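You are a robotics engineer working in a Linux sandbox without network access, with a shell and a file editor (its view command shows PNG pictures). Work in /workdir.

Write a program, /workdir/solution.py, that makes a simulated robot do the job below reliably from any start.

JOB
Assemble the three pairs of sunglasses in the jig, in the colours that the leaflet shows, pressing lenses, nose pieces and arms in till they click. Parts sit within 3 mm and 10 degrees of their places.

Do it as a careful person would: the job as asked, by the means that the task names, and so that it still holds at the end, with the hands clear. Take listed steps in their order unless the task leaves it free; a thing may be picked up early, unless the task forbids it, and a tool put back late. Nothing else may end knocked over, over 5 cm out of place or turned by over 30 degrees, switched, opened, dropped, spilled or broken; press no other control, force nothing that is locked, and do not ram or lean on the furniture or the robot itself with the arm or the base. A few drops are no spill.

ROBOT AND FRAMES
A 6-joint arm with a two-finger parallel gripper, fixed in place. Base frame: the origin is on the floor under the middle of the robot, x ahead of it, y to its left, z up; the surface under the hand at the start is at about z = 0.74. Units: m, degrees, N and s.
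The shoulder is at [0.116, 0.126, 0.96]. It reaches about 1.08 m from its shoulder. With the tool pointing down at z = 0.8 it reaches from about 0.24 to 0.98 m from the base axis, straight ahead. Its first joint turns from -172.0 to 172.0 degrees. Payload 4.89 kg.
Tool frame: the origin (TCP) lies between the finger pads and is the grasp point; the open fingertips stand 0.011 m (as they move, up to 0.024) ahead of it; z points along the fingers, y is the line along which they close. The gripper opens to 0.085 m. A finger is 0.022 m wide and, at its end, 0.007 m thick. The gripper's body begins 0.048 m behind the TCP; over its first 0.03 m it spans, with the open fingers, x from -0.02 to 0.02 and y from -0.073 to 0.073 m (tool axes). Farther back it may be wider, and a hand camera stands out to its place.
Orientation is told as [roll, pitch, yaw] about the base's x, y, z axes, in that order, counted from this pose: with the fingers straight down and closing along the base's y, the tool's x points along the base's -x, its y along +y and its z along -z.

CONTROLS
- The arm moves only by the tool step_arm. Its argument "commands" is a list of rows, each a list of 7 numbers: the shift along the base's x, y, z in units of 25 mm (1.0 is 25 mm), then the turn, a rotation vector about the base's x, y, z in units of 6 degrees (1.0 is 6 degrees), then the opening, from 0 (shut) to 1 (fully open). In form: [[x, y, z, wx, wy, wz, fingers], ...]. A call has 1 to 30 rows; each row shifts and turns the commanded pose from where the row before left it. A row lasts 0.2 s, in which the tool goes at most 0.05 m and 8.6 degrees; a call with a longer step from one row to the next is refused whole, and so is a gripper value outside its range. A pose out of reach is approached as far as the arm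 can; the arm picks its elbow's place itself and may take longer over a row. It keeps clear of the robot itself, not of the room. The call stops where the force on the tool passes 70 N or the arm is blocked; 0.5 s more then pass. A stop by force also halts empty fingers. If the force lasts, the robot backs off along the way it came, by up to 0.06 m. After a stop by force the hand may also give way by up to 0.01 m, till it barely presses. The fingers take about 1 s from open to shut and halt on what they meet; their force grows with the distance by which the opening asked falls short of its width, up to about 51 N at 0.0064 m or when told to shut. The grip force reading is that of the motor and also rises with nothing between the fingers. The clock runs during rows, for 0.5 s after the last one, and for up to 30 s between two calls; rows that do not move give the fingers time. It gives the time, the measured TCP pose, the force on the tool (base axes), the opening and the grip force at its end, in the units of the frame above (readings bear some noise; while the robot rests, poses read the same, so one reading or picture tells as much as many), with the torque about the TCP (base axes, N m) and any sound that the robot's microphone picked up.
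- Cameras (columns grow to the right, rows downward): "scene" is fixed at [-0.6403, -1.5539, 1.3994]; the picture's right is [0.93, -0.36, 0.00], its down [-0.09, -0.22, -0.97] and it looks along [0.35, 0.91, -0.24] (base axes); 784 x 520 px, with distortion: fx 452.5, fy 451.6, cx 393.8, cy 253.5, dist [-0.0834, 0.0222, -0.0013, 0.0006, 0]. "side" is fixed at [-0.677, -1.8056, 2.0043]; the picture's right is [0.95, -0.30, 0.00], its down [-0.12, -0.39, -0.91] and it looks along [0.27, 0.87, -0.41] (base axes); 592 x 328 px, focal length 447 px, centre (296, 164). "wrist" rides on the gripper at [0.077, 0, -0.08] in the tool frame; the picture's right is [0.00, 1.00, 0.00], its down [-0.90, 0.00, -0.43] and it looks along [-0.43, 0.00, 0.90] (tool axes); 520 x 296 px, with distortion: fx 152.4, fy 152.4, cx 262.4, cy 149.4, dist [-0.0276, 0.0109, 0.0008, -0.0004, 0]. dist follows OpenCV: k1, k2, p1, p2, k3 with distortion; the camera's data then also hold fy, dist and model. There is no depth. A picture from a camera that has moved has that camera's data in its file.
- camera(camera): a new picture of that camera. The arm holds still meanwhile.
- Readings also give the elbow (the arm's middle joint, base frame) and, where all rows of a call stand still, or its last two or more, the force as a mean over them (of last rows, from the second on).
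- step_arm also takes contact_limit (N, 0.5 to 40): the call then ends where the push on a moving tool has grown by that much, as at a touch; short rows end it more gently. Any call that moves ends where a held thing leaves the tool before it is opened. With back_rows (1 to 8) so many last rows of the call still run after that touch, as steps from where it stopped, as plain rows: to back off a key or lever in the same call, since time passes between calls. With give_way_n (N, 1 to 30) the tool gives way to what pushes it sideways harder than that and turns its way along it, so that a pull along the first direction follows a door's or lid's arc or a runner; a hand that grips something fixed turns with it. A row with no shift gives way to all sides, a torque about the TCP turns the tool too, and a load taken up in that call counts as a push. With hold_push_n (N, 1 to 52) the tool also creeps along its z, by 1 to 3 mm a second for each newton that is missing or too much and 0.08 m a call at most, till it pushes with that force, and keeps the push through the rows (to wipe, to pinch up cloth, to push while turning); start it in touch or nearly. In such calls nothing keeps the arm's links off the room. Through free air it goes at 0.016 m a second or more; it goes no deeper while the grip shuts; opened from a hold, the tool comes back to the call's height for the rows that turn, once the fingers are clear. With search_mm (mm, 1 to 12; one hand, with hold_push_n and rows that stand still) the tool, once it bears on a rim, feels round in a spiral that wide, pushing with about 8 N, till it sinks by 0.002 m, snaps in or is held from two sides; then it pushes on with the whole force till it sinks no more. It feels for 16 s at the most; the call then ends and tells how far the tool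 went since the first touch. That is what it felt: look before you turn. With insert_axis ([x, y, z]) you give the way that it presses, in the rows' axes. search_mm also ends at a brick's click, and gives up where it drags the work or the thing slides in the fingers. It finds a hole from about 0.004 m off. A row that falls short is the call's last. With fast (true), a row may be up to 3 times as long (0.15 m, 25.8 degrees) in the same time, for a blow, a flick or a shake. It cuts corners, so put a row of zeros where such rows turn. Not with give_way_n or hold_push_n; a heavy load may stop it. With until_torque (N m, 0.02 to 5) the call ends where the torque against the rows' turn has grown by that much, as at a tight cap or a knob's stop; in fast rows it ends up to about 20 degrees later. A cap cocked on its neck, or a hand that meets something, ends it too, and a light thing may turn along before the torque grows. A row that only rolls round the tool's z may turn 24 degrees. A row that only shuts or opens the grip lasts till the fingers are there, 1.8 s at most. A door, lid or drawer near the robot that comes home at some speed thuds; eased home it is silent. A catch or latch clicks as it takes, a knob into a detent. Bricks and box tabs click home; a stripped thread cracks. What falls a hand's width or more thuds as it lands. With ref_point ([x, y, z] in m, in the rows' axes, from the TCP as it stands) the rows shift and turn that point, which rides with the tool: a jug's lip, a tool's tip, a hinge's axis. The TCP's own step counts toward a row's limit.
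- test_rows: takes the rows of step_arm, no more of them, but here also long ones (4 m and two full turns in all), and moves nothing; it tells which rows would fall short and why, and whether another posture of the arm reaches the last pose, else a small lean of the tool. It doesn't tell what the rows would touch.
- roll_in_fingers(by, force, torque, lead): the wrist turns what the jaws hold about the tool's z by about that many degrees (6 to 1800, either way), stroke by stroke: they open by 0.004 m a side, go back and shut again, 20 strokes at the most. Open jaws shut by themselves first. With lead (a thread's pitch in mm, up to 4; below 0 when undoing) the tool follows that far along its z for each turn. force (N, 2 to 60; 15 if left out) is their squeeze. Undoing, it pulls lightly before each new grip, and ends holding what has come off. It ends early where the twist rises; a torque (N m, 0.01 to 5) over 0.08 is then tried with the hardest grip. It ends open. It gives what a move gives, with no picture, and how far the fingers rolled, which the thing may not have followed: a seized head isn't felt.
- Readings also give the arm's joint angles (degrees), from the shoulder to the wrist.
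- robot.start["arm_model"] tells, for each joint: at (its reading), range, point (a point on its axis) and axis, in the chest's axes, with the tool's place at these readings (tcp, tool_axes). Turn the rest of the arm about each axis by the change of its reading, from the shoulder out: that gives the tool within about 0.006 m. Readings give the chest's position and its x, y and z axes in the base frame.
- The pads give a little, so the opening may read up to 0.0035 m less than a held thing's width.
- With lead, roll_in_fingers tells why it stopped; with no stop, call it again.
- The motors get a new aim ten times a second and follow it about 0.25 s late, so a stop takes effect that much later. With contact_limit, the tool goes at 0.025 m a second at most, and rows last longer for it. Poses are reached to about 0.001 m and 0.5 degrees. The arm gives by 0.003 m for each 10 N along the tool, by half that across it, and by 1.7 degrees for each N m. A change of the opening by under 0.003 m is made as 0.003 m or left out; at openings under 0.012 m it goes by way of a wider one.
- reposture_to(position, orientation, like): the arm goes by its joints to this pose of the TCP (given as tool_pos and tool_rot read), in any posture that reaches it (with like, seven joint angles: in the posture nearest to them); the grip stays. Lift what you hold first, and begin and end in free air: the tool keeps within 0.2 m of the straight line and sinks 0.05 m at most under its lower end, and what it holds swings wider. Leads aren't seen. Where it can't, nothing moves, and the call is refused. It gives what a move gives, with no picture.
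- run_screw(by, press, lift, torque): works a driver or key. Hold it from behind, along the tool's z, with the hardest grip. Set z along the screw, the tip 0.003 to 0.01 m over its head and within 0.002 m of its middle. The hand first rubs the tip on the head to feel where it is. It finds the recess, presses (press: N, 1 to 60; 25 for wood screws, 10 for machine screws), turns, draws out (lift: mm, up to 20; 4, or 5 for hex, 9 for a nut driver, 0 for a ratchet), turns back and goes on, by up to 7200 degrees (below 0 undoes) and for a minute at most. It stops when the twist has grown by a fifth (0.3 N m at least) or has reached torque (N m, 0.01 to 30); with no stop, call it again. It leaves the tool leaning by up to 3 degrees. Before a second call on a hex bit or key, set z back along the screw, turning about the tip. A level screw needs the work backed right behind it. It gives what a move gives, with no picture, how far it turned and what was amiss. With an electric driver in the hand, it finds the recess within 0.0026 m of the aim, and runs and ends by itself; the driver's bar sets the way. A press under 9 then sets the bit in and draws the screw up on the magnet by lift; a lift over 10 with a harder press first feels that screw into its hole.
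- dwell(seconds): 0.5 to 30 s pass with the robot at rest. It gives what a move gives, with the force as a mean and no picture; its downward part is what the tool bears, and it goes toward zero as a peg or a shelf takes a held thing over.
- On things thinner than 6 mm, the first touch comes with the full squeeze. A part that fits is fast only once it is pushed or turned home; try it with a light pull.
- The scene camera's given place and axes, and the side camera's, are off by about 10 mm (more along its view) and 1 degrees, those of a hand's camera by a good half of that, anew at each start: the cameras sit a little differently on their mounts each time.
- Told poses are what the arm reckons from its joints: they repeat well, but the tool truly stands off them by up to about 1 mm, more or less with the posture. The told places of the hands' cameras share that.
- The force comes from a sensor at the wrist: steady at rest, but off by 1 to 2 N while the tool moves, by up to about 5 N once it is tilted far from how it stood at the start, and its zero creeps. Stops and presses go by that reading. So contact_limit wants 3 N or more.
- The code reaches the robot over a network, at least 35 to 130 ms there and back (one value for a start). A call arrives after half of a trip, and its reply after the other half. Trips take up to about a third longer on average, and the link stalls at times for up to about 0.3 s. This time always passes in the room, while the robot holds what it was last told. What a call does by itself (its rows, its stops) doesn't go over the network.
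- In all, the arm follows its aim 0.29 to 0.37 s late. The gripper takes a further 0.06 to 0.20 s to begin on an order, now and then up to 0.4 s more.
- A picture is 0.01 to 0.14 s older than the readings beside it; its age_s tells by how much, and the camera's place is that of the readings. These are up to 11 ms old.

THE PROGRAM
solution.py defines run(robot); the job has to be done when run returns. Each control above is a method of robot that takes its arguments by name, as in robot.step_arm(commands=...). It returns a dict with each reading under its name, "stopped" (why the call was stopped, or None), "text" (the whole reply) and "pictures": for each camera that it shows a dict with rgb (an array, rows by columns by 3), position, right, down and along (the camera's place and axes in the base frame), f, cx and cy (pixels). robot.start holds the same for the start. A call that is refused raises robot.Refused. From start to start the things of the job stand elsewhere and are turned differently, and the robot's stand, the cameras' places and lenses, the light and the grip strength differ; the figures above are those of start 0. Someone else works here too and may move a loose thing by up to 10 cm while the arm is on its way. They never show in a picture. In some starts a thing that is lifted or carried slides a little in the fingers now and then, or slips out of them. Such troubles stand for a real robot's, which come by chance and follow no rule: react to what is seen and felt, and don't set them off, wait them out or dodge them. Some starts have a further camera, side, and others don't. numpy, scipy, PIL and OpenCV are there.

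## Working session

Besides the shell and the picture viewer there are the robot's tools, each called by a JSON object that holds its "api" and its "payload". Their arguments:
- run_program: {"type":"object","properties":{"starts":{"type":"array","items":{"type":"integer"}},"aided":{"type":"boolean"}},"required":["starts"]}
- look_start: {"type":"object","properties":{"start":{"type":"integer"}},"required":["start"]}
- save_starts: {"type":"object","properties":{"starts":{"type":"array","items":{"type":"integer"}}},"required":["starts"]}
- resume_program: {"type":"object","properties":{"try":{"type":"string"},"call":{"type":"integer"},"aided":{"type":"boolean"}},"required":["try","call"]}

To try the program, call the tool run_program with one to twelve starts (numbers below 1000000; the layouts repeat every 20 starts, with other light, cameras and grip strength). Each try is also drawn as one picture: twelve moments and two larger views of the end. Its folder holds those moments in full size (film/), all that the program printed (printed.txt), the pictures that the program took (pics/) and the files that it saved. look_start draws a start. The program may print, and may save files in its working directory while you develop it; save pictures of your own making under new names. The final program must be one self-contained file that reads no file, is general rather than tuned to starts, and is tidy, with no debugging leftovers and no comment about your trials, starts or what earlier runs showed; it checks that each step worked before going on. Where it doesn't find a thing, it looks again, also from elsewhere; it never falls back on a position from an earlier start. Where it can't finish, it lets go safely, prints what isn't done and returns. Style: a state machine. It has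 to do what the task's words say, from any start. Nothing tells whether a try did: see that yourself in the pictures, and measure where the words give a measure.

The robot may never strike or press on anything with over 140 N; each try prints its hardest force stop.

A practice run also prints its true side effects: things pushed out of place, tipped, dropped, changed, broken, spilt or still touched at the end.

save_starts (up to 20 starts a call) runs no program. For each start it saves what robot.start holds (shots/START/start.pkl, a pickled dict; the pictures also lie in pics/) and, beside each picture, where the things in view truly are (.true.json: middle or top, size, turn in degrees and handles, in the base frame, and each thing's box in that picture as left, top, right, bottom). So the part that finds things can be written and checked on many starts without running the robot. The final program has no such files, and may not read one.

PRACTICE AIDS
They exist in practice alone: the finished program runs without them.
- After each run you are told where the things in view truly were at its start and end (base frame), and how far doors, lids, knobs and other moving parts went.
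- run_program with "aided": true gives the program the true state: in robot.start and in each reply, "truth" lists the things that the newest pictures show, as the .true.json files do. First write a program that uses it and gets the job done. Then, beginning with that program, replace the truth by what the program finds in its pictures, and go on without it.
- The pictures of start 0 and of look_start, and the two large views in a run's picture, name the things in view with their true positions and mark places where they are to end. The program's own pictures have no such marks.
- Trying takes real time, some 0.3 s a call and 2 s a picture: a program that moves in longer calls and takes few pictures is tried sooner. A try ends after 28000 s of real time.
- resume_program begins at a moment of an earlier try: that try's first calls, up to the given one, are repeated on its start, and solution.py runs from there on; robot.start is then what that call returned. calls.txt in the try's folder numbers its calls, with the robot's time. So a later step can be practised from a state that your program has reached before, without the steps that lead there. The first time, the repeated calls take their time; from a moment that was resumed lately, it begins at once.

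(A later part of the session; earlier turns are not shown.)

View /workdir/v/b.png

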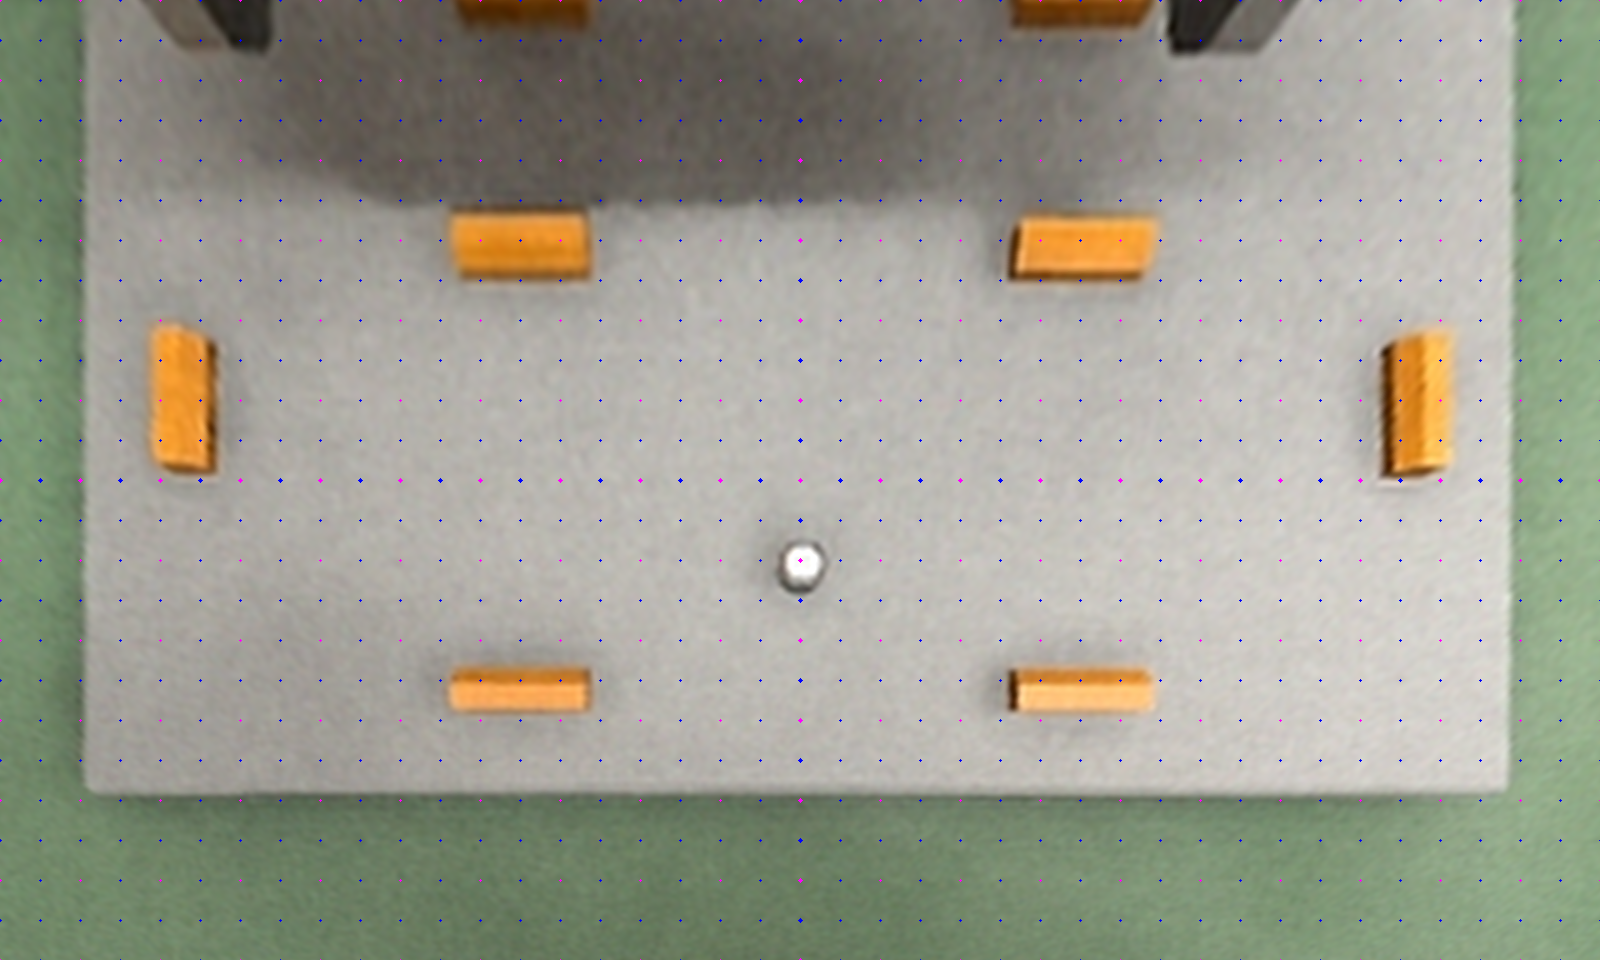

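```bash
cd /workdir && ls -la . dev src runs && cat src/00_head.py src/10_shapes.py src/20_vision.py
```

```text
.:
total 48
drwxr-xr-x  9 agent agent 4096 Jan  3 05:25 .
drwxr-xr-x 22 root  root  4096 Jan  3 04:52 ..
drwxr-xr-x  2 agent agent 4096 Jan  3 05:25 dev
-rw-r--r--  1 agent agent  924 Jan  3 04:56 lay.py
drwxr-xr-x  2 agent agent 4096 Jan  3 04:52 pics
drwxr-xr-x 13 agent agent 4096 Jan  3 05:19 runs
drwxr-xr-x 22 agent agent 4096 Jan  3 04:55 shots
-rw-r--r--  1 agent agent 4637 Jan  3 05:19 solution.py
drwxr-xr-x  2 agent agent 4096 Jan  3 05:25 src
drwxr-xr-x  3 agent agent 4096 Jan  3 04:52 start0
drwxr-xr-x  2 agent agent 4096 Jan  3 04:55 v

dev:
total 48
drwxr-xr-x 2 agent agent 4096 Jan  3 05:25 .
drwxr-xr-x 9 agent agent 4096 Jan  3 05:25 ..
-rw-r--r-- 1 agent agent 2284 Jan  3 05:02 cal0.py
-rw-r--r-- 1 agent agent 1391 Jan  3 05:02 cal1.py
-rw-r--r-- 1 agent agent  478 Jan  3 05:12 crop.py
-rw-r--r-- 1 agent agent  924 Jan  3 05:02 lay.py
-rw-r--r-- 1 agent agent 1277 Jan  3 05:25 load.py
-rw-r--r-- 1 agent agent  640 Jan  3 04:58 mont.py
-rw-r--r-- 1 agent agent  362 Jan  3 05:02 mounts.pkl
-rw-r--r-- 1 agent agent 1171 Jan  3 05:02 rect.py
-rw-r--r-- 1 agent agent  874 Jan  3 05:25 t.py
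-rw-r--r-- 1 agent agent 3276 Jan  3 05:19 xlib.py

runs:
total 52
drwxr-xr-x 13 agent agent 4096 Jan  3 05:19 .
drwxr-xr-x  9 agent agent 4096 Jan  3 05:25 ..
drwxr-xr-x  3 agent agent 4096 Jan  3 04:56 002_start7
drwxr-xr-x  4 agent agent 4096 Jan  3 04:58 003_start0
drwxr-xr-x  4 agent agent 4096 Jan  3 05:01 004_start0
drwxr-xr-x  4 agent agent 4096 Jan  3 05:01 004_start18
drwxr-xr-x  4 agent agent 4096 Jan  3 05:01 004_start7
drwxr-xr-x  4 agent agent 4096 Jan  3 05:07 005_start0
drwxr-xr-x  4 agent agent 4096 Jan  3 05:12 006_start0
drwxr-xr-x  4 agent agent 4096 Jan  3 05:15 007_start0
drwxr-xr-x  4 agent agent 4096 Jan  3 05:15 008_start0
drwxr-xr-x  4 agent agent 4096 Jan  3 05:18 009_start0
drwxr-xr-x  4 agent agent 4096 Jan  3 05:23 010_start0

src:
total 28
drwxr-xr-x 2 agent agent 4096 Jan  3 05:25 .
drwxr-xr-x 9 agent agent 4096 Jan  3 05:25 ..
-rw-r--r-- 1 agent agent 2491 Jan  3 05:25 00_head.py
-rw-r--r-- 1 agent agent 4939 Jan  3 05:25 10_shapes.py
-rw-r--r-- 1 agent agent 7674 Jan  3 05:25 20_vision.py
"""Assembles three pairs of sunglasses in a jig, in the colours that the leaflet shows.

Lengths are in millimetres, angles in degrees and forces in newtons. A pose is a 4 x 4 matrix
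in the robot's base frame. Everything is found with the wrist camera, by fitting the outlines
of simple solids to the edges in its pictures. The state machine is the class Assembly.
"""
import itertools
from dataclasses import dataclass, field

import cv2
import numpy as np
from scipy import fft, ndimage
from scipy.spatial.transform import Rotation


class Setback(Exception):
    """A step did not work out; the state machine decides how to go on."""


# ---------------------------------------------------------------- poses

def shift(x=0.0, y=0.0, z=0.0):
    pose = np.eye(4)
    pose[:3, 3] = x, y, z
    return pose


def turn(x=0.0, y=0.0, z=0.0):
    """The turn by a rotation vector."""
    pose = np.eye(4)
    pose[:3, :3] = cv2.Rodrigues(np.radians([x, y, z]))[0]
    return pose


def moved(pose, change):
    """The pose shifted and turned by six numbers, in its own axes."""
    return pose @ shift(*change[:3]) @ turn(*change[3:6])


def inverse(pose):
    return np.linalg.inv(pose)


def apply(pose, points):
    return np.asarray(points, float) @ pose[:3, :3].T + pose[:3, 3]


def place_of(pose):
    return pose[:3, 3].copy()


def placed(pose, place):
    """The same orientation at another place."""
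    return shift(*(place - pose[:3, 3])) @ pose


def at_height(pose, z):
    return shift(z=z - pose[2, 3]) @ pose


def yaw_of(pose):
    return np.degrees(np.arctan2(-pose[0, 1], pose[1, 1]))


def tilt_of(pose):
    return np.degrees(np.arccos(min(1.0, abs(pose[2, 2]))))


def levelled(pose):
    return shift(*pose[:3, 3]) @ turn(z=yaw_of(pose))


def turn_between(start, end):
    """The rotation vector, in base axes, that leads from one orientation to the other."""
    return Rotation.from_matrix(end[:3, :3] @ start[:3, :3].T).as_rotvec(degrees=True)


def apart(one, other):
    """The level distance between two poses."""
    return np.linalg.norm(one[:2, 3] - other[:2, 3])


def wrapped(angle, period=360.0):
    return (angle + period / 2) % period - period / 2


def unit(vectors):
    return vectors / (np.linalg.norm(vectors, axis=-1, keepdims=True) + 1e-9)


def downward(x, y, z, yaw=0.0, pitch=0.0):
    """A tool pose with the fingers down; a negative pitch swings them away from the camera."""
    return shift(x, y, z) @ turn(z=yaw) @ turn(y=180 + pitch)


# ---------------------------------------------------------------- shapes of the parts

def rectangle(x0, x1, y0, y1):
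    return np.array([[x0, y0], [x1, y0], [x1, y1], [x0, y1]], float)


def oval(half_x, half_y, x=0.0, y=0.0, power=2.0):
    angle = np.linspace(0, 2 * np.pi, 72, endpoint=False)
    cos, sin = np.cos(angle), np.sin(angle)
    radius = (abs(cos / half_x) ** power + abs(sin / half_y) ** power) ** (-1 / power)
    return np.c_[x + radius * cos, y + radius * sin]


def along_outline(outline, spacing):
    """Evenly spaced points on a closed outline, and its direction at each."""
    sides = np.roll(outline, -1, axis=0) - outline
    ends = np.cumsum(np.linalg.norm(sides, axis=1))
    way = np.arange(spacing / 2, ends[-1], spacing)
    side = np.searchsorted(ends, way)
    direction = unit(sides)[side]
    return outline[side] + sides[side] - direction * (ends[side] - way)[:, None], direction


class Solid:
    """A part made of upright prisms that stand on z = floor.

    Each layer is (outline, height). Later layers replace earlier ones, so height 0 cuts a hole.
    With crisp_top, the edges of the top face show even where they lie before the part itself.
    """

    RAY_STEPS = np.r_[np.arange(0.1, 2, 0.2), np.arange(2, 8, 0.6), np.arange(8, 40, 1.5)]

    def __init__(self, layers, spacing, floor=0.0, cell=0.1, crisp_top=False):
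        corners = np.vstack([outline for outline, _ in layers])
        self.origin, self.cell, self.floor = corners.min(0) - 1, cell, floor
        self.radius = np.linalg.norm(corners, axis=1).max()
        columns, rows = ((corners.max(0) + 1 - self.origin) / cell).astype(int)
        self.heights = np.zeros((rows, columns), np.float32)
        for outline, height in layers:
            cells = np.round((outline - self.origin) / cell).astype(np.int32)
            cv2.fillPoly(self.heights, [cells], float(height))
        points, directions = [], []
        for outline, _ in layers:
            xy, direction = along_outline(outline, spacing)
            across = direction[:, ::-1] * [3 * cell, -3 * cell]
            low, high = np.sort([self.height_at(xy + across), self.height_at(xy - across)], axis=0)
            for level in (low, high):
                points.append(np.c_[xy, floor + level][high > low])
                directions.append(np.c_[direction, 0 * level][high > low])
        self.points, self.directions = np.vstack(points), np.vstack(directions)
        self.crisp = crisp_top & (self.points[:, 2] > self.points[:, 2].max() - 0.1)

    def height_at(self, xy):
        cells = np.round((xy - self.origin) / self.cell).astype(int)
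        rows, columns = self.heights.shape
        return self.heights[cells[..., 1].clip(0, rows - 1), cells[..., 0].clip(0, columns - 1)]

    def blocks(self, starts, rays):
        """Whether each ray, leaving its start, runs through the solid."""
        samples = starts[:, None] + rays[:, None] * self.RAY_STEPS[:, None]
        level = samples[..., 2] - self.floor
        return ((level > 0) & (level < self.height_at(samples[..., :2]))).any(1)

    def edges_from(self, eye):
        """The edge points, with their directions, that stand out as seen from the eye."""
        rays = unit(eye - self.points)
        across = unit(np.cross(rays, self.directions)) * 3 * self.cell
        one, other = (self.blocks(side, rays) | self.blocks(side, -rays)
                      for side in (self.points + across, self.points - across))
        shown = (one != other) | (self.crisp & (rays[:, 2] > 0.3))
        return self.points[shown], self.directions[shown]


LENS_POWER = 3.2            # lenses and rims are superellipses
LENS_LONG, LENS_SHORT, LENS_THICK = 50.0, 38.0, 2.9
RIM_X, RIM_TOP, LEDGE_TOP = 34.0, 4.8, 1.9
PEG_Y, PEG_TOP, PEG_WIDTH = 10.0, 10.5, 4.0
SOCKET_X, SOCKET_Y, SOCKET_TOP, SOCKET_FLOOR = 67.0, 8.0, 12.9, 4.3
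NOSE_WIDTH, NOSE_HIGH = 12.4, 9.0
ARM_THICK, ARM_LONG = 4.0, 136.0
PLATE_THICK, LOCATOR_TOP = 10.0, 4.0
NEST_X = (-80.0, 5.0, 90.0)
SIDES = (-1, 1)

# A frame lies on its front; x runs from lens to lens, y towards the brow.
FRAME = Solid([(rectangle(-9, 9, 5, 15), RIM_TOP), (oval(2, 2, 0, PEG_Y), PEG_TOP)]
              + [layer for side in SIDES for layer in (
                  (oval(29.5, 23.5, side * RIM_X, power=LENS_POWER), RIM_TOP),
                  (oval(25.5, 19.5, side * RIM_X, power=LENS_POWER), LEDGE_TOP),
                  (oval(22, 16, side * RIM_X, power=LENS_POWER), 0),
                  (rectangle(-5, 5, -7, 7) + [side * SOCKET_X, SOCKET_Y], SOCKET_TOP))], 2.0)
LENS = Solid([(oval(LENS_LONG / 2, LENS_SHORT / 2, power=LENS_POWER), LENS_THICK)], 1.5,
             floor=-LENS_THICK / 2)
# A nose piece's origin lies under its hole; its pads point along -y.
NOSE = Solid([(oval(6, 6), NOSE_HIGH), (oval(2.3, 2.3), 0)]
             + [(rectangle(side * 4.2, side * 6.2, -19.5, -4), NOSE_HIGH) for side in SIDES],
             0.8, crisp_top=True)
# ---------------------------------------------------------------- pictures

def fingertip_reach(opening):
    """How far the fingertips stand ahead of the TCP."""
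    return np.interp(opening, [0, 12, 20, 35, 38, 50, 60, 85],
                     [23.9, 24.2, 24.0, 23.0, 22.6, 20.8, 18.7, 10.8])


def hand_boxes(opening):
    """The gripper as boxes (x0, x1, y0, y1, z0, z1) in the tool frame."""
    inner, tip = opening / 2, fingertip_reach(opening)
    half = [(-11, 11, inner, inner + 7.3, tip - 38, tip),
            (-8, 8, inner + 7, inner + 13, tip - 38, tip - 5.5),
            (-14, 14, inner + 2, inner + 24, tip - 62, tip - 32),
            (-18, 18, inner + 2, inner + 34, -48, tip - 44),
            (-20, 20, 0, 73, -75, -46)]
    return [(x0, x1, side * y0, side * y1, z0, z1)
            for x0, x1, y0, y1, z0, z1 in half for side in SIDES]


def box_points(box, counts=(2, 2, 2)):
    axes = [np.linspace(box[2 * k], box[2 * k + 1], counts[k]) for k in range(3)]
    return np.stack(np.meshgrid(*axes), -1).reshape(-1, 3)


class View:
    """A picture of the wrist camera and the pose from which it was taken."""

    def __init__(self, picture, tool, opening, correction):
        self.rgb = np.asarray(picture["rgb"], np.float32)
        self.focal = np.array([picture["f"], picture.get("fy", picture["f"])])
        self.centre = np.array([picture["cx"], picture["cy"]])
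        self.distortion = np.array(picture.get("dist", np.zeros(5)), float)
        self.told = shift(*np.array(picture["position"]) * 1000)
        axes = np.array([picture["right"], picture["down"], picture["along"]]).T
        self.told[:3, :3] = Rotation.from_matrix(axes).as_matrix()
        self.tool, self.opening = tool, opening
        self.correct(correction)

    def correct(self, correction):
        """Sets the camera's true pose, and marks the pixels that the gripper leaves free."""
        self.pose = self.told @ correction
        self.free = np.zeros(self.rgb.shape[:2], np.uint8)
        self.free[3:-2, 2:-2] = 1
        for box in hand_boxes(self.opening):
            self.cover(apply(self.tool, box_points(box)))

    def cover(self, corners):
        """Leaves out the pixels behind a convex body."""
        hull = cv2.convexHull(np.round(self.project(corners)).astype(np.int32))
        cv2.fillConvexPoly(self.free, hull, 0)
        cv2.polylines(self.free, [hull], True, 0, 3)

    def project(self, points, camera=None):
        camera = self.pose if camera is None else camera
        local = (points - camera[:3, 3]) @ camera[:3, :3]
        depth = np.maximum(local[..., 2], 5.0)
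        x, y = local[..., 0] / depth, local[..., 1] / depth
        k1, k2, p1, p2, k3 = self.distortion
        r2 = np.minimum(x * x + y * y, 5.0)
        gain = 1 + r2 * (k1 + r2 * (k2 + r2 * k3))
        bent = np.stack([x * gain + 2 * p1 * x * y + p2 * (r2 + 2 * x * x),
                         y * gain + 2 * p2 * x * y + p1 * (r2 + 2 * y * y)], -1)
        return self.centre + self.focal * bent

    def colours(self, pixels, interpolation=cv2.INTER_LINEAR):
        grid = pixels.astype(np.float32).reshape(-1, pixels.shape[-2], 2)
        colours = cv2.remap(self.rgb, grid, None, interpolation, borderMode=cv2.BORDER_REPLICATE)
        return colours.reshape(*pixels.shape[:-1], 3)

    def shows(self, pixels):
        rows, columns = self.free.shape
        cells = np.round(pixels).astype(int)
        return self.free[cells[..., 1].clip(0, rows - 1), cells[..., 0].clip(0, columns - 1)] > 0


# ---------------------------------------------------------------- fitting solids to edges

class Trace:
    """The picture's edges that lie next to the outline of a solid at a supposed pose."""

    STEP = 0.25

    def __init__(self, view, edges, pose, reach):
        points, directions = edges
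        pixels = view.project(apply(pose, points))
        ahead = view.project(apply(pose, points + 0.1 * directions))
        shown = view.shows(pixels)
        self.view, self.points = view, points[shown]
        self.normals = unit(ahead - pixels)[shown][:, ::-1] * [1, -1]
        self.pixels, self.strength = pixels[shown], np.zeros(shown.sum())
        if shown.any():
            self.snap_to_edges(reach)

    def snap_to_edges(self, reach):
        offsets = np.arange(-reach - 1.5, reach + 1.51, self.STEP)
        across = self.pixels[:, None] + self.normals[:, None] * offsets[:, None]
        along = self.normals[:, None, ::-1] * [0.6, -0.6]
        profile = sum(self.view.colours(across + k * along, cv2.INTER_CUBIC) for k in (-1, 0, 1)) / 3
        slope = ndimage.gaussian_filter1d(profile, 0.5 / self.STEP, axis=1, order=1) / self.STEP
        slope = np.linalg.norm(slope, axis=2)
        peaks = (slope > np.roll(slope, 1, 1)) & (slope >= np.roll(slope, -1, 1))
        appeal = np.sqrt(slope) * peaks * (abs(offsets) <= reach) / (1 + (offsets / reach) ** 2)
        each, best = np.arange(len(slope)), appeal.argmax(1).clip(1, len(offsets) - 2)
        before, top, after = (slope[each, best + k] for k in (-1, 0, 1))
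        fraction = (0.5 * (after - before) / np.maximum(2 * top - before - after, 1e-6)).clip(-1, 1)
        self.pixels = self.pixels + self.normals * (offsets[best] + fraction * self.STEP)[:, None]
        self.strength = (appeal.max(1) > 0) * top ** 2 / (top ** 2 + 6.0 ** 2)

    def misses(self, pose, camera=None):
        """By how many pixels each point of the outline misses its edge."""
        pixels = self.view.project(apply(pose, self.points), camera)
        return ((pixels - self.pixels) * self.normals).sum(1)

    def support(self, pose):
        return self.strength / (1 + (self.misses(pose) / 0.7) ** 4)


def robust_solve(misses, strength, start, spread, scale):
    """Gauss-Newton with outliers weighted down; spread tells how far each number may be from 0."""
    values, free = start.copy(), np.flatnonzero(spread)
    prior = np.diag(1 / np.asarray(spread, float)[free] ** 2)
    first = misses(values)
    jacobian = np.array([misses(values + 0.02 * np.eye(len(values))[k]) - first
                         for k in free]).T / 0.02
    for _ in range(6):
        error = first + jacobian @ (values - start)[free]
        weighted = jacobian.T * strength / (1 + (error / scale) ** 2) ** 2
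        values[free] -= np.linalg.solve(weighted @ jacobian + prior,
                                        weighted @ error + prior @ values[free])
    return values


@dataclass
class Sighting:
    pose: np.ndarray
    quality: float          # the share of the outline that the pictures confirm


LEVEL = (20, 20, 0, 0, 0, 20)
LOOSE = (20, 20, 20, 30, 30, 20)


def fit(solid, guess, views, spread=LEVEL, reaches=(4, 3, 2, 1.5)):
    """Moves a solid from a guessed pose until its outline lies on the edges in the views."""
    change, pose, traced = np.zeros(6), guess, None
    for reach in reaches:
        if traced is None or abs(change - traced).max() > 2:
            edges = [solid.edges_from(apply(inverse(pose), view.pose[:3, 3])) for view in views]
            traced = change
        traces = [Trace(view, shown, pose, reach) for view, shown in zip(views, edges)]

        def misses(values):
            return np.concatenate([trace.misses(moved(guess, values)) for trace in traces])

        strength = np.concatenate([trace.strength for trace in traces])
        change = robust_solve(misses, strength, change, spread, 0.6 * reach)
        pose = moved(guess, change)
    support = np.concatenate([trace.support(pose) for trace in traces])
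    expected = sum(len(points) for points, _ in edges)
    return Sighting(pose, support.sum() / max(len(support), 0.35 * expected, 1))
```

```bash
cd /workdir && for f in dev/xlib.py dev/load.py dev/t.py dev/cal0.py dev/cal1.py dev/mont.py dev/crop.py dev/rect.py dev/lay.py; do echo "#### $f"; cat $f; done
```

```text
#### dev/xlib.py
import numpy as np, pickle, os, time
from scipy.spatial.transform import Rotation as Rot
R0=np.diag([-1.,1,-1])
def rpy(r=0,p=0,y=0): return Rot.from_euler('xyz',[r,p,y],degrees=True).as_matrix()@R0
class X:
    def __init__(s,robot):
        s.r=robot; s.last=robot.start; s.g=min(1,robot.start['opening']/0.085); s.shots=[]; s.cp=s.p; s.cR=s.R; s.f=open('log.txt','w')
    @property
    def p(s): return np.array(s.last['tool_pos'],float)
    @property
    def R(s): return rpy(*s.last['tool_rot'])
    def step(s,rows,show=False,**k):
        cp0=s.cp
        s.last=s.r.step_arm(commands=[[float(v) for v in r] for r in rows],**k)
        for r in rows:
            s.cp=s.cp+np.array(r[:3])*0.025; s.cR=Rot.from_rotvec(np.array(r[3:6])*6.,degrees=True).as_matrix()@s.cR
        if s.last['stopped'] or 'hold_push_n' in k or 'give_way_n' in k:
            d=s.cp-cp0
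            if s.last['stopped'] and "row's line" in s.last['stopped']: s.cp=cp0+d*((s.p-cp0)@d)/(d@d)
            else: s.cp=s.p; s.cR=s.R
        if show or 'heard' in s.last['text']: s.show('*')
        return s.last
    def show(s,tag=''):
        l=s.last
        ex=[t for t in l['text'].split('\n') if t.split(':')[0] not in ('t','tool_pos','tool_rot','force','moment','opening','finger_force','joint angles','elbow','chest position','chest axes','mean force',"joints allow a turn about the tool's z of")]
        print(tag,l['t'],l['tool_pos'],l['tool_rot'],'F',l['force'],'M',l['moment'],'o',l['opening'],l['finger_force'],ex,file=s.f,flush=True)
    def go(s,p,R=None,g=None,v=0.04,w=8,tail=0,**k):
        if g is not None: s.g=g/0.085
        R=s.cR if R is None else R
        d=np.array(p)-s.cp; rv=Rot.from_matrix(R@s.cR.T).as_rotvec(degrees=True)
        n=max(1,int(np.ceil(max(np.linalg.norm(d)/v,np.linalg.norm(rv)/w))))
        row=[*(d/n/0.025),*(rv/n/6),s.g]
        rows=[row]*n+[[0]*6+[s.g]]*tail
        while rows:
            s.step(rows[:30],**k); rows=rows[30:]
            if s.last['stopped']: break
        return s.last
    def grip(s,g,n=1):
        s.g=g/0.085; return s.step([[0]*6+[s.g]]*n)
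    def shot(s,tag=''):
        r=s.r.camera(camera='wrist')
        if 'tool_pos' in r: s.last=r
        s.shots.append(dict(tag=tag,pic=r['pictures']['wrist'],p=s.p,R=s.R,opening=s.last['opening'],truth=r.get('truth')))
        return r
    def save(s): pickle.dump(s.shots,open('shots.pkl','wb'))
    def view(s,target,dist,yaw=0,pitch=0,tag='',off=0):
        """camera looks at target from dist; off = angle (deg) of target above optical axis"""
        R=rpy(0,pitch,yaw)
        a=np.radians(25.4-off)
        cam=np.array(target)-R@np.array([-np.sin(a),0,np.cos(a)])*dist
        p=cam-R@np.array([0.0755,0,-0.0793])
        s.go(p,R,tail=1); s.shot(tag)
    def to(x,X,Y,Z,yaw=None,g=None,pitch=0,**k):
        return x.go(np.array([X,Y,Z])/1000,None if yaw is None else rpy(0,pitch,yaw),None if g is None else g/1000,**k)
    def up(x,d,**k): x.go(x.cp+[0,0,d/1000],**k)
    def down(x,d,tag):
        x.up(-d,v=0.001,contact_limit=3); x.show(tag)
    def push(x,tag,fmax,n=25):
        for i in range(n):
            x.step([[0,0,-0.12,0,0,0,x.g]]); x.show(tag)
            if x.last['force'][2]>fmax or 'snap' in x.last['text']: break
        x.go(x.p+[0,0,0.002])
#### dev/load.py
import glob,pickle,sys,time
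import numpy as np
np.set_printoptions(precision=2,suppress=True,linewidth=170)
for _f in sorted(glob.glob('/workdir/src/*.py')): exec(compile(open(_f).read(),_f,'exec'))
from mont import mont
def tool_of(s):
    T=np.eye(4);T[:3,:3]=s['R'];T[:3,3]=s['p']*1000;return T
def views_of(run,corr=np.eye(4),tag=None):
    return [View(s['pic'],tool_of(s),s['opening']*1000,corr) for s in pickle.load(open(f'/workdir/runs/{run}/shots.pkl','rb')) if tag is None or s['tag']==tag]
def desc(T): return f"{T[:3,3]} yaw {yaw_of(T):.1f} tilt {tilt_of(T):.1f}"
def overlay(view,items,size=300,half=None):
    uv=[view.project(apply(p,s.edges_from(apply(inverse(p),view.pose[:3,3]))[0])) for s,p in items]
    a=np.vstack(uv); c=(a.min(0)+a.max(0))/2; half=half or np.ptp(a,axis=0).max()/2+8; k=size/2/half
    rgb=view.rgb*(0.6+0.4*view.free[...,None])+(1-view.free[...,None])*np.array([0,0,40])
    im=cv2.warpAffine(rgb[...,::-1].clip(0,255).astype(np.uint8),np.array([[k,0,size/2-k*c[0]],[0,k,size/2-k*c[1]]]),(size,size),flags=cv2.INTER_CUBIC)
    for u,col in zip(uv,itertools.cycle([(255,0,255),(0,255,255),(255,255,0)])):
        for q in np.round((u-c)*k+size/2).astype(int):
            if 0<=q[0]<size and 0<=q[1]<size: im[q[1],q[0]]=col
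    return im
#### dev/t.py
from load import *
from lay import truth
def jig(w=4,ch=1.5,sh=2.0,gap=24.5,endgap=73,L=7,EL=7,px=130,py=90,pin=-7.5):
    lay=[]
    for n in NEST_X:
        for s in SIDES:
            for t in SIDES:
                lay+=[(rectangle(n+t*gap,n+t*(gap+w),s*34-L,s*34+L),sh),(rectangle(n+t*(gap+ch),n+t*(gap+w),s*34-L,s*34+L),4)]
            lay+=[(rectangle(n+8-EL,n+8+EL,s*endgap,s*(endgap+w)),sh),(rectangle(n+8-EL,n+8+EL,s*(endgap+ch),s*(endgap+w)),4)]
    return Solid(lay,2.0)
M=pickle.load(open('dev/mounts.pkl','rb'))
m=M[0].copy(); m[:3]+=np.array([0,0.43,-0.9])*1.5
V=views_of('004_start0',moved(np.eye(4),m),'jig')
J=jig()
mont([overlay(V[i],[(J,shift(700,-120,750))],900,half=75) for i in (1,6)],2,'v/a.png')
from rect import rect
S=pickle.load(open('runs/003_start0/shots.pkl','rb'))
mont([rect(S[9]['pic'],m,[620,-120,750],-90,200,120,res=0.125)],1,'v/b.png')
#### dev/cal0.py
import pickle,cv2,numpy as np,sys
from scipy.spatial.transform import Rotation as Rot
from scipy.optimize import least_squares
from scipy import ndimage as ndi
np.set_printoptions(precision=3,suppress=True,linewidth=160)
def told(pic):
    R=np.array([pic['right'],pic['down'],pic['along']]).T
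    return Rot.from_matrix(R).as_matrix(),np.array(pic['position'])*1000
def proj(pic,R,t,X,dk=np.zeros(5)):
    Y=(X-t)@R; x=Y[...,0]/Y[...,2]; y=Y[...,1]/Y[...,2]
    k1,k2,p1,p2,k3=pic['dist']; k1+=dk[3];k2+=dk[4]; r2=x*x+y*y; k=1+k1*r2+k2*r2*r2
    return np.stack([pic['cx']+dk[1]+(pic['f']+dk[0])*(x*k+2*p1*x*y+p2*(r2+2*x*x)),pic['cy']+dk[2]+(pic['fy']+dk[0])*(y*k+p1*(r2+2*y*y)+2*p2*x*y)],-1)
def rays(pic,R,uv):
    K=np.array([[pic['f'],0,pic['cx']],[0,pic['fy'],pic['cy']],[0,0,1]])
    n=cv2.undistortPointsIter(np.array(uv,float).reshape(-1,1,2),K,pic['dist'],None,None,(3,40,1e-9)).reshape(-1,2)
    return np.c_[n,np.ones(len(n))]@R.T
def back(pic,R,t,uv,z):
    d=rays(pic,R,uv); return t+d*((z-t[2])/d[:,2])[:,None]
def cam(pic,m):
    R,t=told(pic); return R@Rot.from_rotvec(m[3:6],degrees=True).as_matrix(),t+R@m[:3]
def blobs(pic):
    im=pic['rgb'].astype(float); c=np.log((im[...,0]+10)/(im[...,2]+10))
    th=ndi.white_tophat(ndi.gaussian_filter(c,0.7),15)
    lab,n=ndi.label((th>0.35)&(im[...,0]>im[...,1]*1.1)); out=[]
    for i,s in enumerate(ndi.find_objects(lab)):
        if s[0].start<6 or s[1].start<6 or s[0].stop>290 or s[1].stop>514: continue
        s=(slice(s[0].start-5,s[0].stop+5),slice(s[1].start-5,s[1].stop+5)); m=lab[s]==i+1
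        if m.sum()<8 or m.sum()>900: continue
        d=ndi.distance_transform_edt(~m); ring=(d>2.5)&(d<4.6); P=im[s]
        bg=np.median(P[ring],0)
        if P[ring].sum(1).min()<0.55*bg.sum() or np.ptp(np.percentile(c[s][ring],[3,97]))>0.2: continue
        w=(P[...,0]/bg[0]-P[...,2]/bg[2]); 
        a=np.clip(1-P[...,2]/bg[2],0,1); w=np.clip((a/np.percentile(a[m],70)-0.25)/0.5,0,1)*(d<2.1)
        y,x=ndi.center_of_mass(w); out.append([x+s[1].start,y+s[0].start])
    return np.array(out)
if __name__=='__main__':
    S=pickle.load(open('runs/004_start0/shots.pkl','rb'))
    for i in (1,11):
        p=S[i]['pic']; X=back(p,*told(p),blobs(p),752)[:,:2]-[700,-100]
        print(X[np.argsort(X[:,0])].T.round(1))
#### dev/cal1.py
from cal0 import *
from lay import truth
L0=np.array([[n+a,b,752] for n in (-90,0,90) for a,b in [(-28,-35.5),(-28,35.5),(9,-79),(9,79),(28,-35.5),(28,35.5)]],float)
res={}
for s in (0,7,18):
    S=[a for a in pickle.load(open(f'runs/004_start{s}/shots.pkl','rb')) if a['tag']=='jig']
    a=np.array(min([t['centre'] for t in truth(s) if 'arm' in t['name']]))*1000
    J=np.array([a[0]+100,a[1]+391,0])
    obs=[]
    for k,sh in enumerate(S):
        p=sh['pic']; uv=blobs(p); X=back(p,*told(p),uv,752)
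        D=np.linalg.norm(X[:,None]-(L0+J),axis=2); j=D.argmin(1); ok=D.min(1)<16
        obs.append((p,uv[ok],j[ok]))
    for mode in (0,1):
      def f(v):
        L=L0+J+v[11:].reshape(-1,3)
        return np.concatenate([(proj(p,*cam(p,v),L[j],v[6:11]*mode)-uv).ravel() for p,uv,j in obs]+[v[6:11]*1e-3])
      r=least_squares(f,np.zeros(11+54),loss='soft_l1',f_scale=0.4)
      print(s,[len(o[1]) for o in obs],'\n',r.x[:11],'med',np.median(abs(r.fun)),r.fun.std())
      if mode==0:
        print((L0+r.x[11:].reshape(-1,3)).T.round(1)); res[s]=r.x[:6]
        L=L0+J+r.x[11:].reshape(-1,3)
        for p,uv,j in obs[:8]:
            if len(j)<6: continue
            q=least_squares(lambda v:(proj(p,*cam(p,r.x[:6]+v),L[j])-uv).ravel(),np.zeros(6),loss='soft_l1',f_scale=0.3)
            if s==0: print('   ',q.x,np.median(abs(q.fun)))
pickle.dump(res,open('dev/mounts.pkl','wb'))
#### dev/mont.py
import sys,pickle,cv2,numpy as np
def mont(ims,cols,out,sc=1):
    ims=[cv2.resize(i,None,fx=sc,fy=sc,interpolation=cv2.INTER_CUBIC) for i in ims]
    while len(ims)%cols: ims.append(ims[0]*0)
    cv2.imwrite(out,np.vstack([np.hstack(ims[k:k+cols]) for k in range(0,len(ims),cols)]))
if __name__=='__main__':
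    S=pickle.load(open(sys.argv[1]+'/shots.pkl','rb'))
    idx=eval(sys.argv[2]); ims=[]
    for i in idx:
        im=S[i]['pic']['rgb'][...,::-1].copy(); cv2.putText(im,f"{i} {S[i]['tag']}",(3,12),0,0.4,(255,0,255),1); ims.append(im)
    mont(ims,int(sys.argv[3]),sys.argv[5] if len(sys.argv)>5 else 'v/a.png',float(sys.argv[4]))
#### dev/crop.py
import sys,pickle,cv2,numpy as np
from mont import mont
S=pickle.load(open(sys.argv[1]+'/shots.pkl','rb'))
idx=eval(sys.argv[2]); x0,x1,y0,y1=eval(sys.argv[3]); ims=[]
for i in idx:
    im=cv2.resize(S[i]['pic']['rgb'][y0:y1,x0:x1,::-1].copy(),None,fx=float(sys.argv[5]),fy=float(sys.argv[5]),interpolation=cv2.INTER_CUBIC); cv2.putText(im,f"{i} {S[i]['tag']}",(3,14),0,0.5,(255,0,255),1); ims.append(im)
mont(ims,int(sys.argv[4]),sys.argv[6] if len(sys.argv)>6 else 'v/a.png')
#### dev/rect.py
from cal0 import *
from mont import mont
def rect(pic,m,c,yaw,w,h,res=0.1,grid=5,axes=None):
    R,t=cam(pic,m); a=np.radians(yaw)
    ex,ey=(np.array([np.cos(a),np.sin(a),0]),np.array([-np.sin(a),np.cos(a),0])) if axes is None else map(np.array,axes)
    u,v=np.meshgrid(np.arange(-w/2,w/2,res),-np.arange(-h/2,h/2,res))
    uv=proj(pic,R,t,np.array(c)+u[...,None]*ex+v[...,None]*ey).astype(np.float32)
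    im=cv2.remap(pic['rgb'][...,::-1].copy(),uv[...,0],uv[...,1],cv2.INTER_LANCZOS4)
    if grid:
      for x in np.arange(-100,101,grid):
        for y in np.arange(-100,101,grid):
            cv2.circle(im,(int(round((x+w/2)/res)),int(round((h/2-y)/res))),2 if (x==0 or y==0) else 1,(255,0,255) if x%10==0 and y%10==0 else (255,0,0),-1)
    return im
if __name__=='__main__':
    m=pickle.load(open('dev/mounts.pkl','rb'))[0]
    S=pickle.load(open('runs/003_start0/shots.pkl','rb'))
    mont([rect(S[16]['pic'],m,[851,84,745],99,160,56),rect(S[13]['pic'],m,[517,97,745],-91,160,56),
      np.hstack([rect(S[20]['pic'],m,[616,-396,765],-97,60,56),rect(S[20]['pic'],m,[647,-308,751],-90,60,56),rect(S[18]['pic'],m,[629,316,749],172,25,35,res=0.0625)])],1,'v/a.png')
#### dev/lay.py
import json
def truth(i):
    T={}
    for c in ['wrist','scene','side']:
        for t in json.load(open(f'shots/{i}/pics/000_{c}.true.json'))['things']:
            T[(t['name'],tuple(t['centre']))]=t
    return list(T.values())
if __name__=='__main__':
  for i in range(20):
    T=truth(i)
    a=min([t['centre'] for t in T if 'arm' in t['name']])
    print(i,'rack0',a[:2], 'arms',[(t['name'][0],t['yaw'],t['tilt']) for t in sorted(T,key=lambda t:t['centre']) if 'arm' in t['name']][:2])
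    print('    L',[(t['name'][:2],round((t['centre'][0]-a[0])*1000),round((t['centre'][1]-a[1])*1000),round(t['centre'][2]*1000),int(t['yaw']),t['tilt']) for t in T if 'lens' in t['name']])
    print('    F',[(t['name'][:2],*t['centre'][:2],int(t['yaw']),t['tilt']) for t in T if 'frame' in t['name'] or 'nose' in t['name']])
    o=[t for t in T if not any(k in t['name'] for k in ('arm','lens','frame','nose'))]
    if o: print(o)
```

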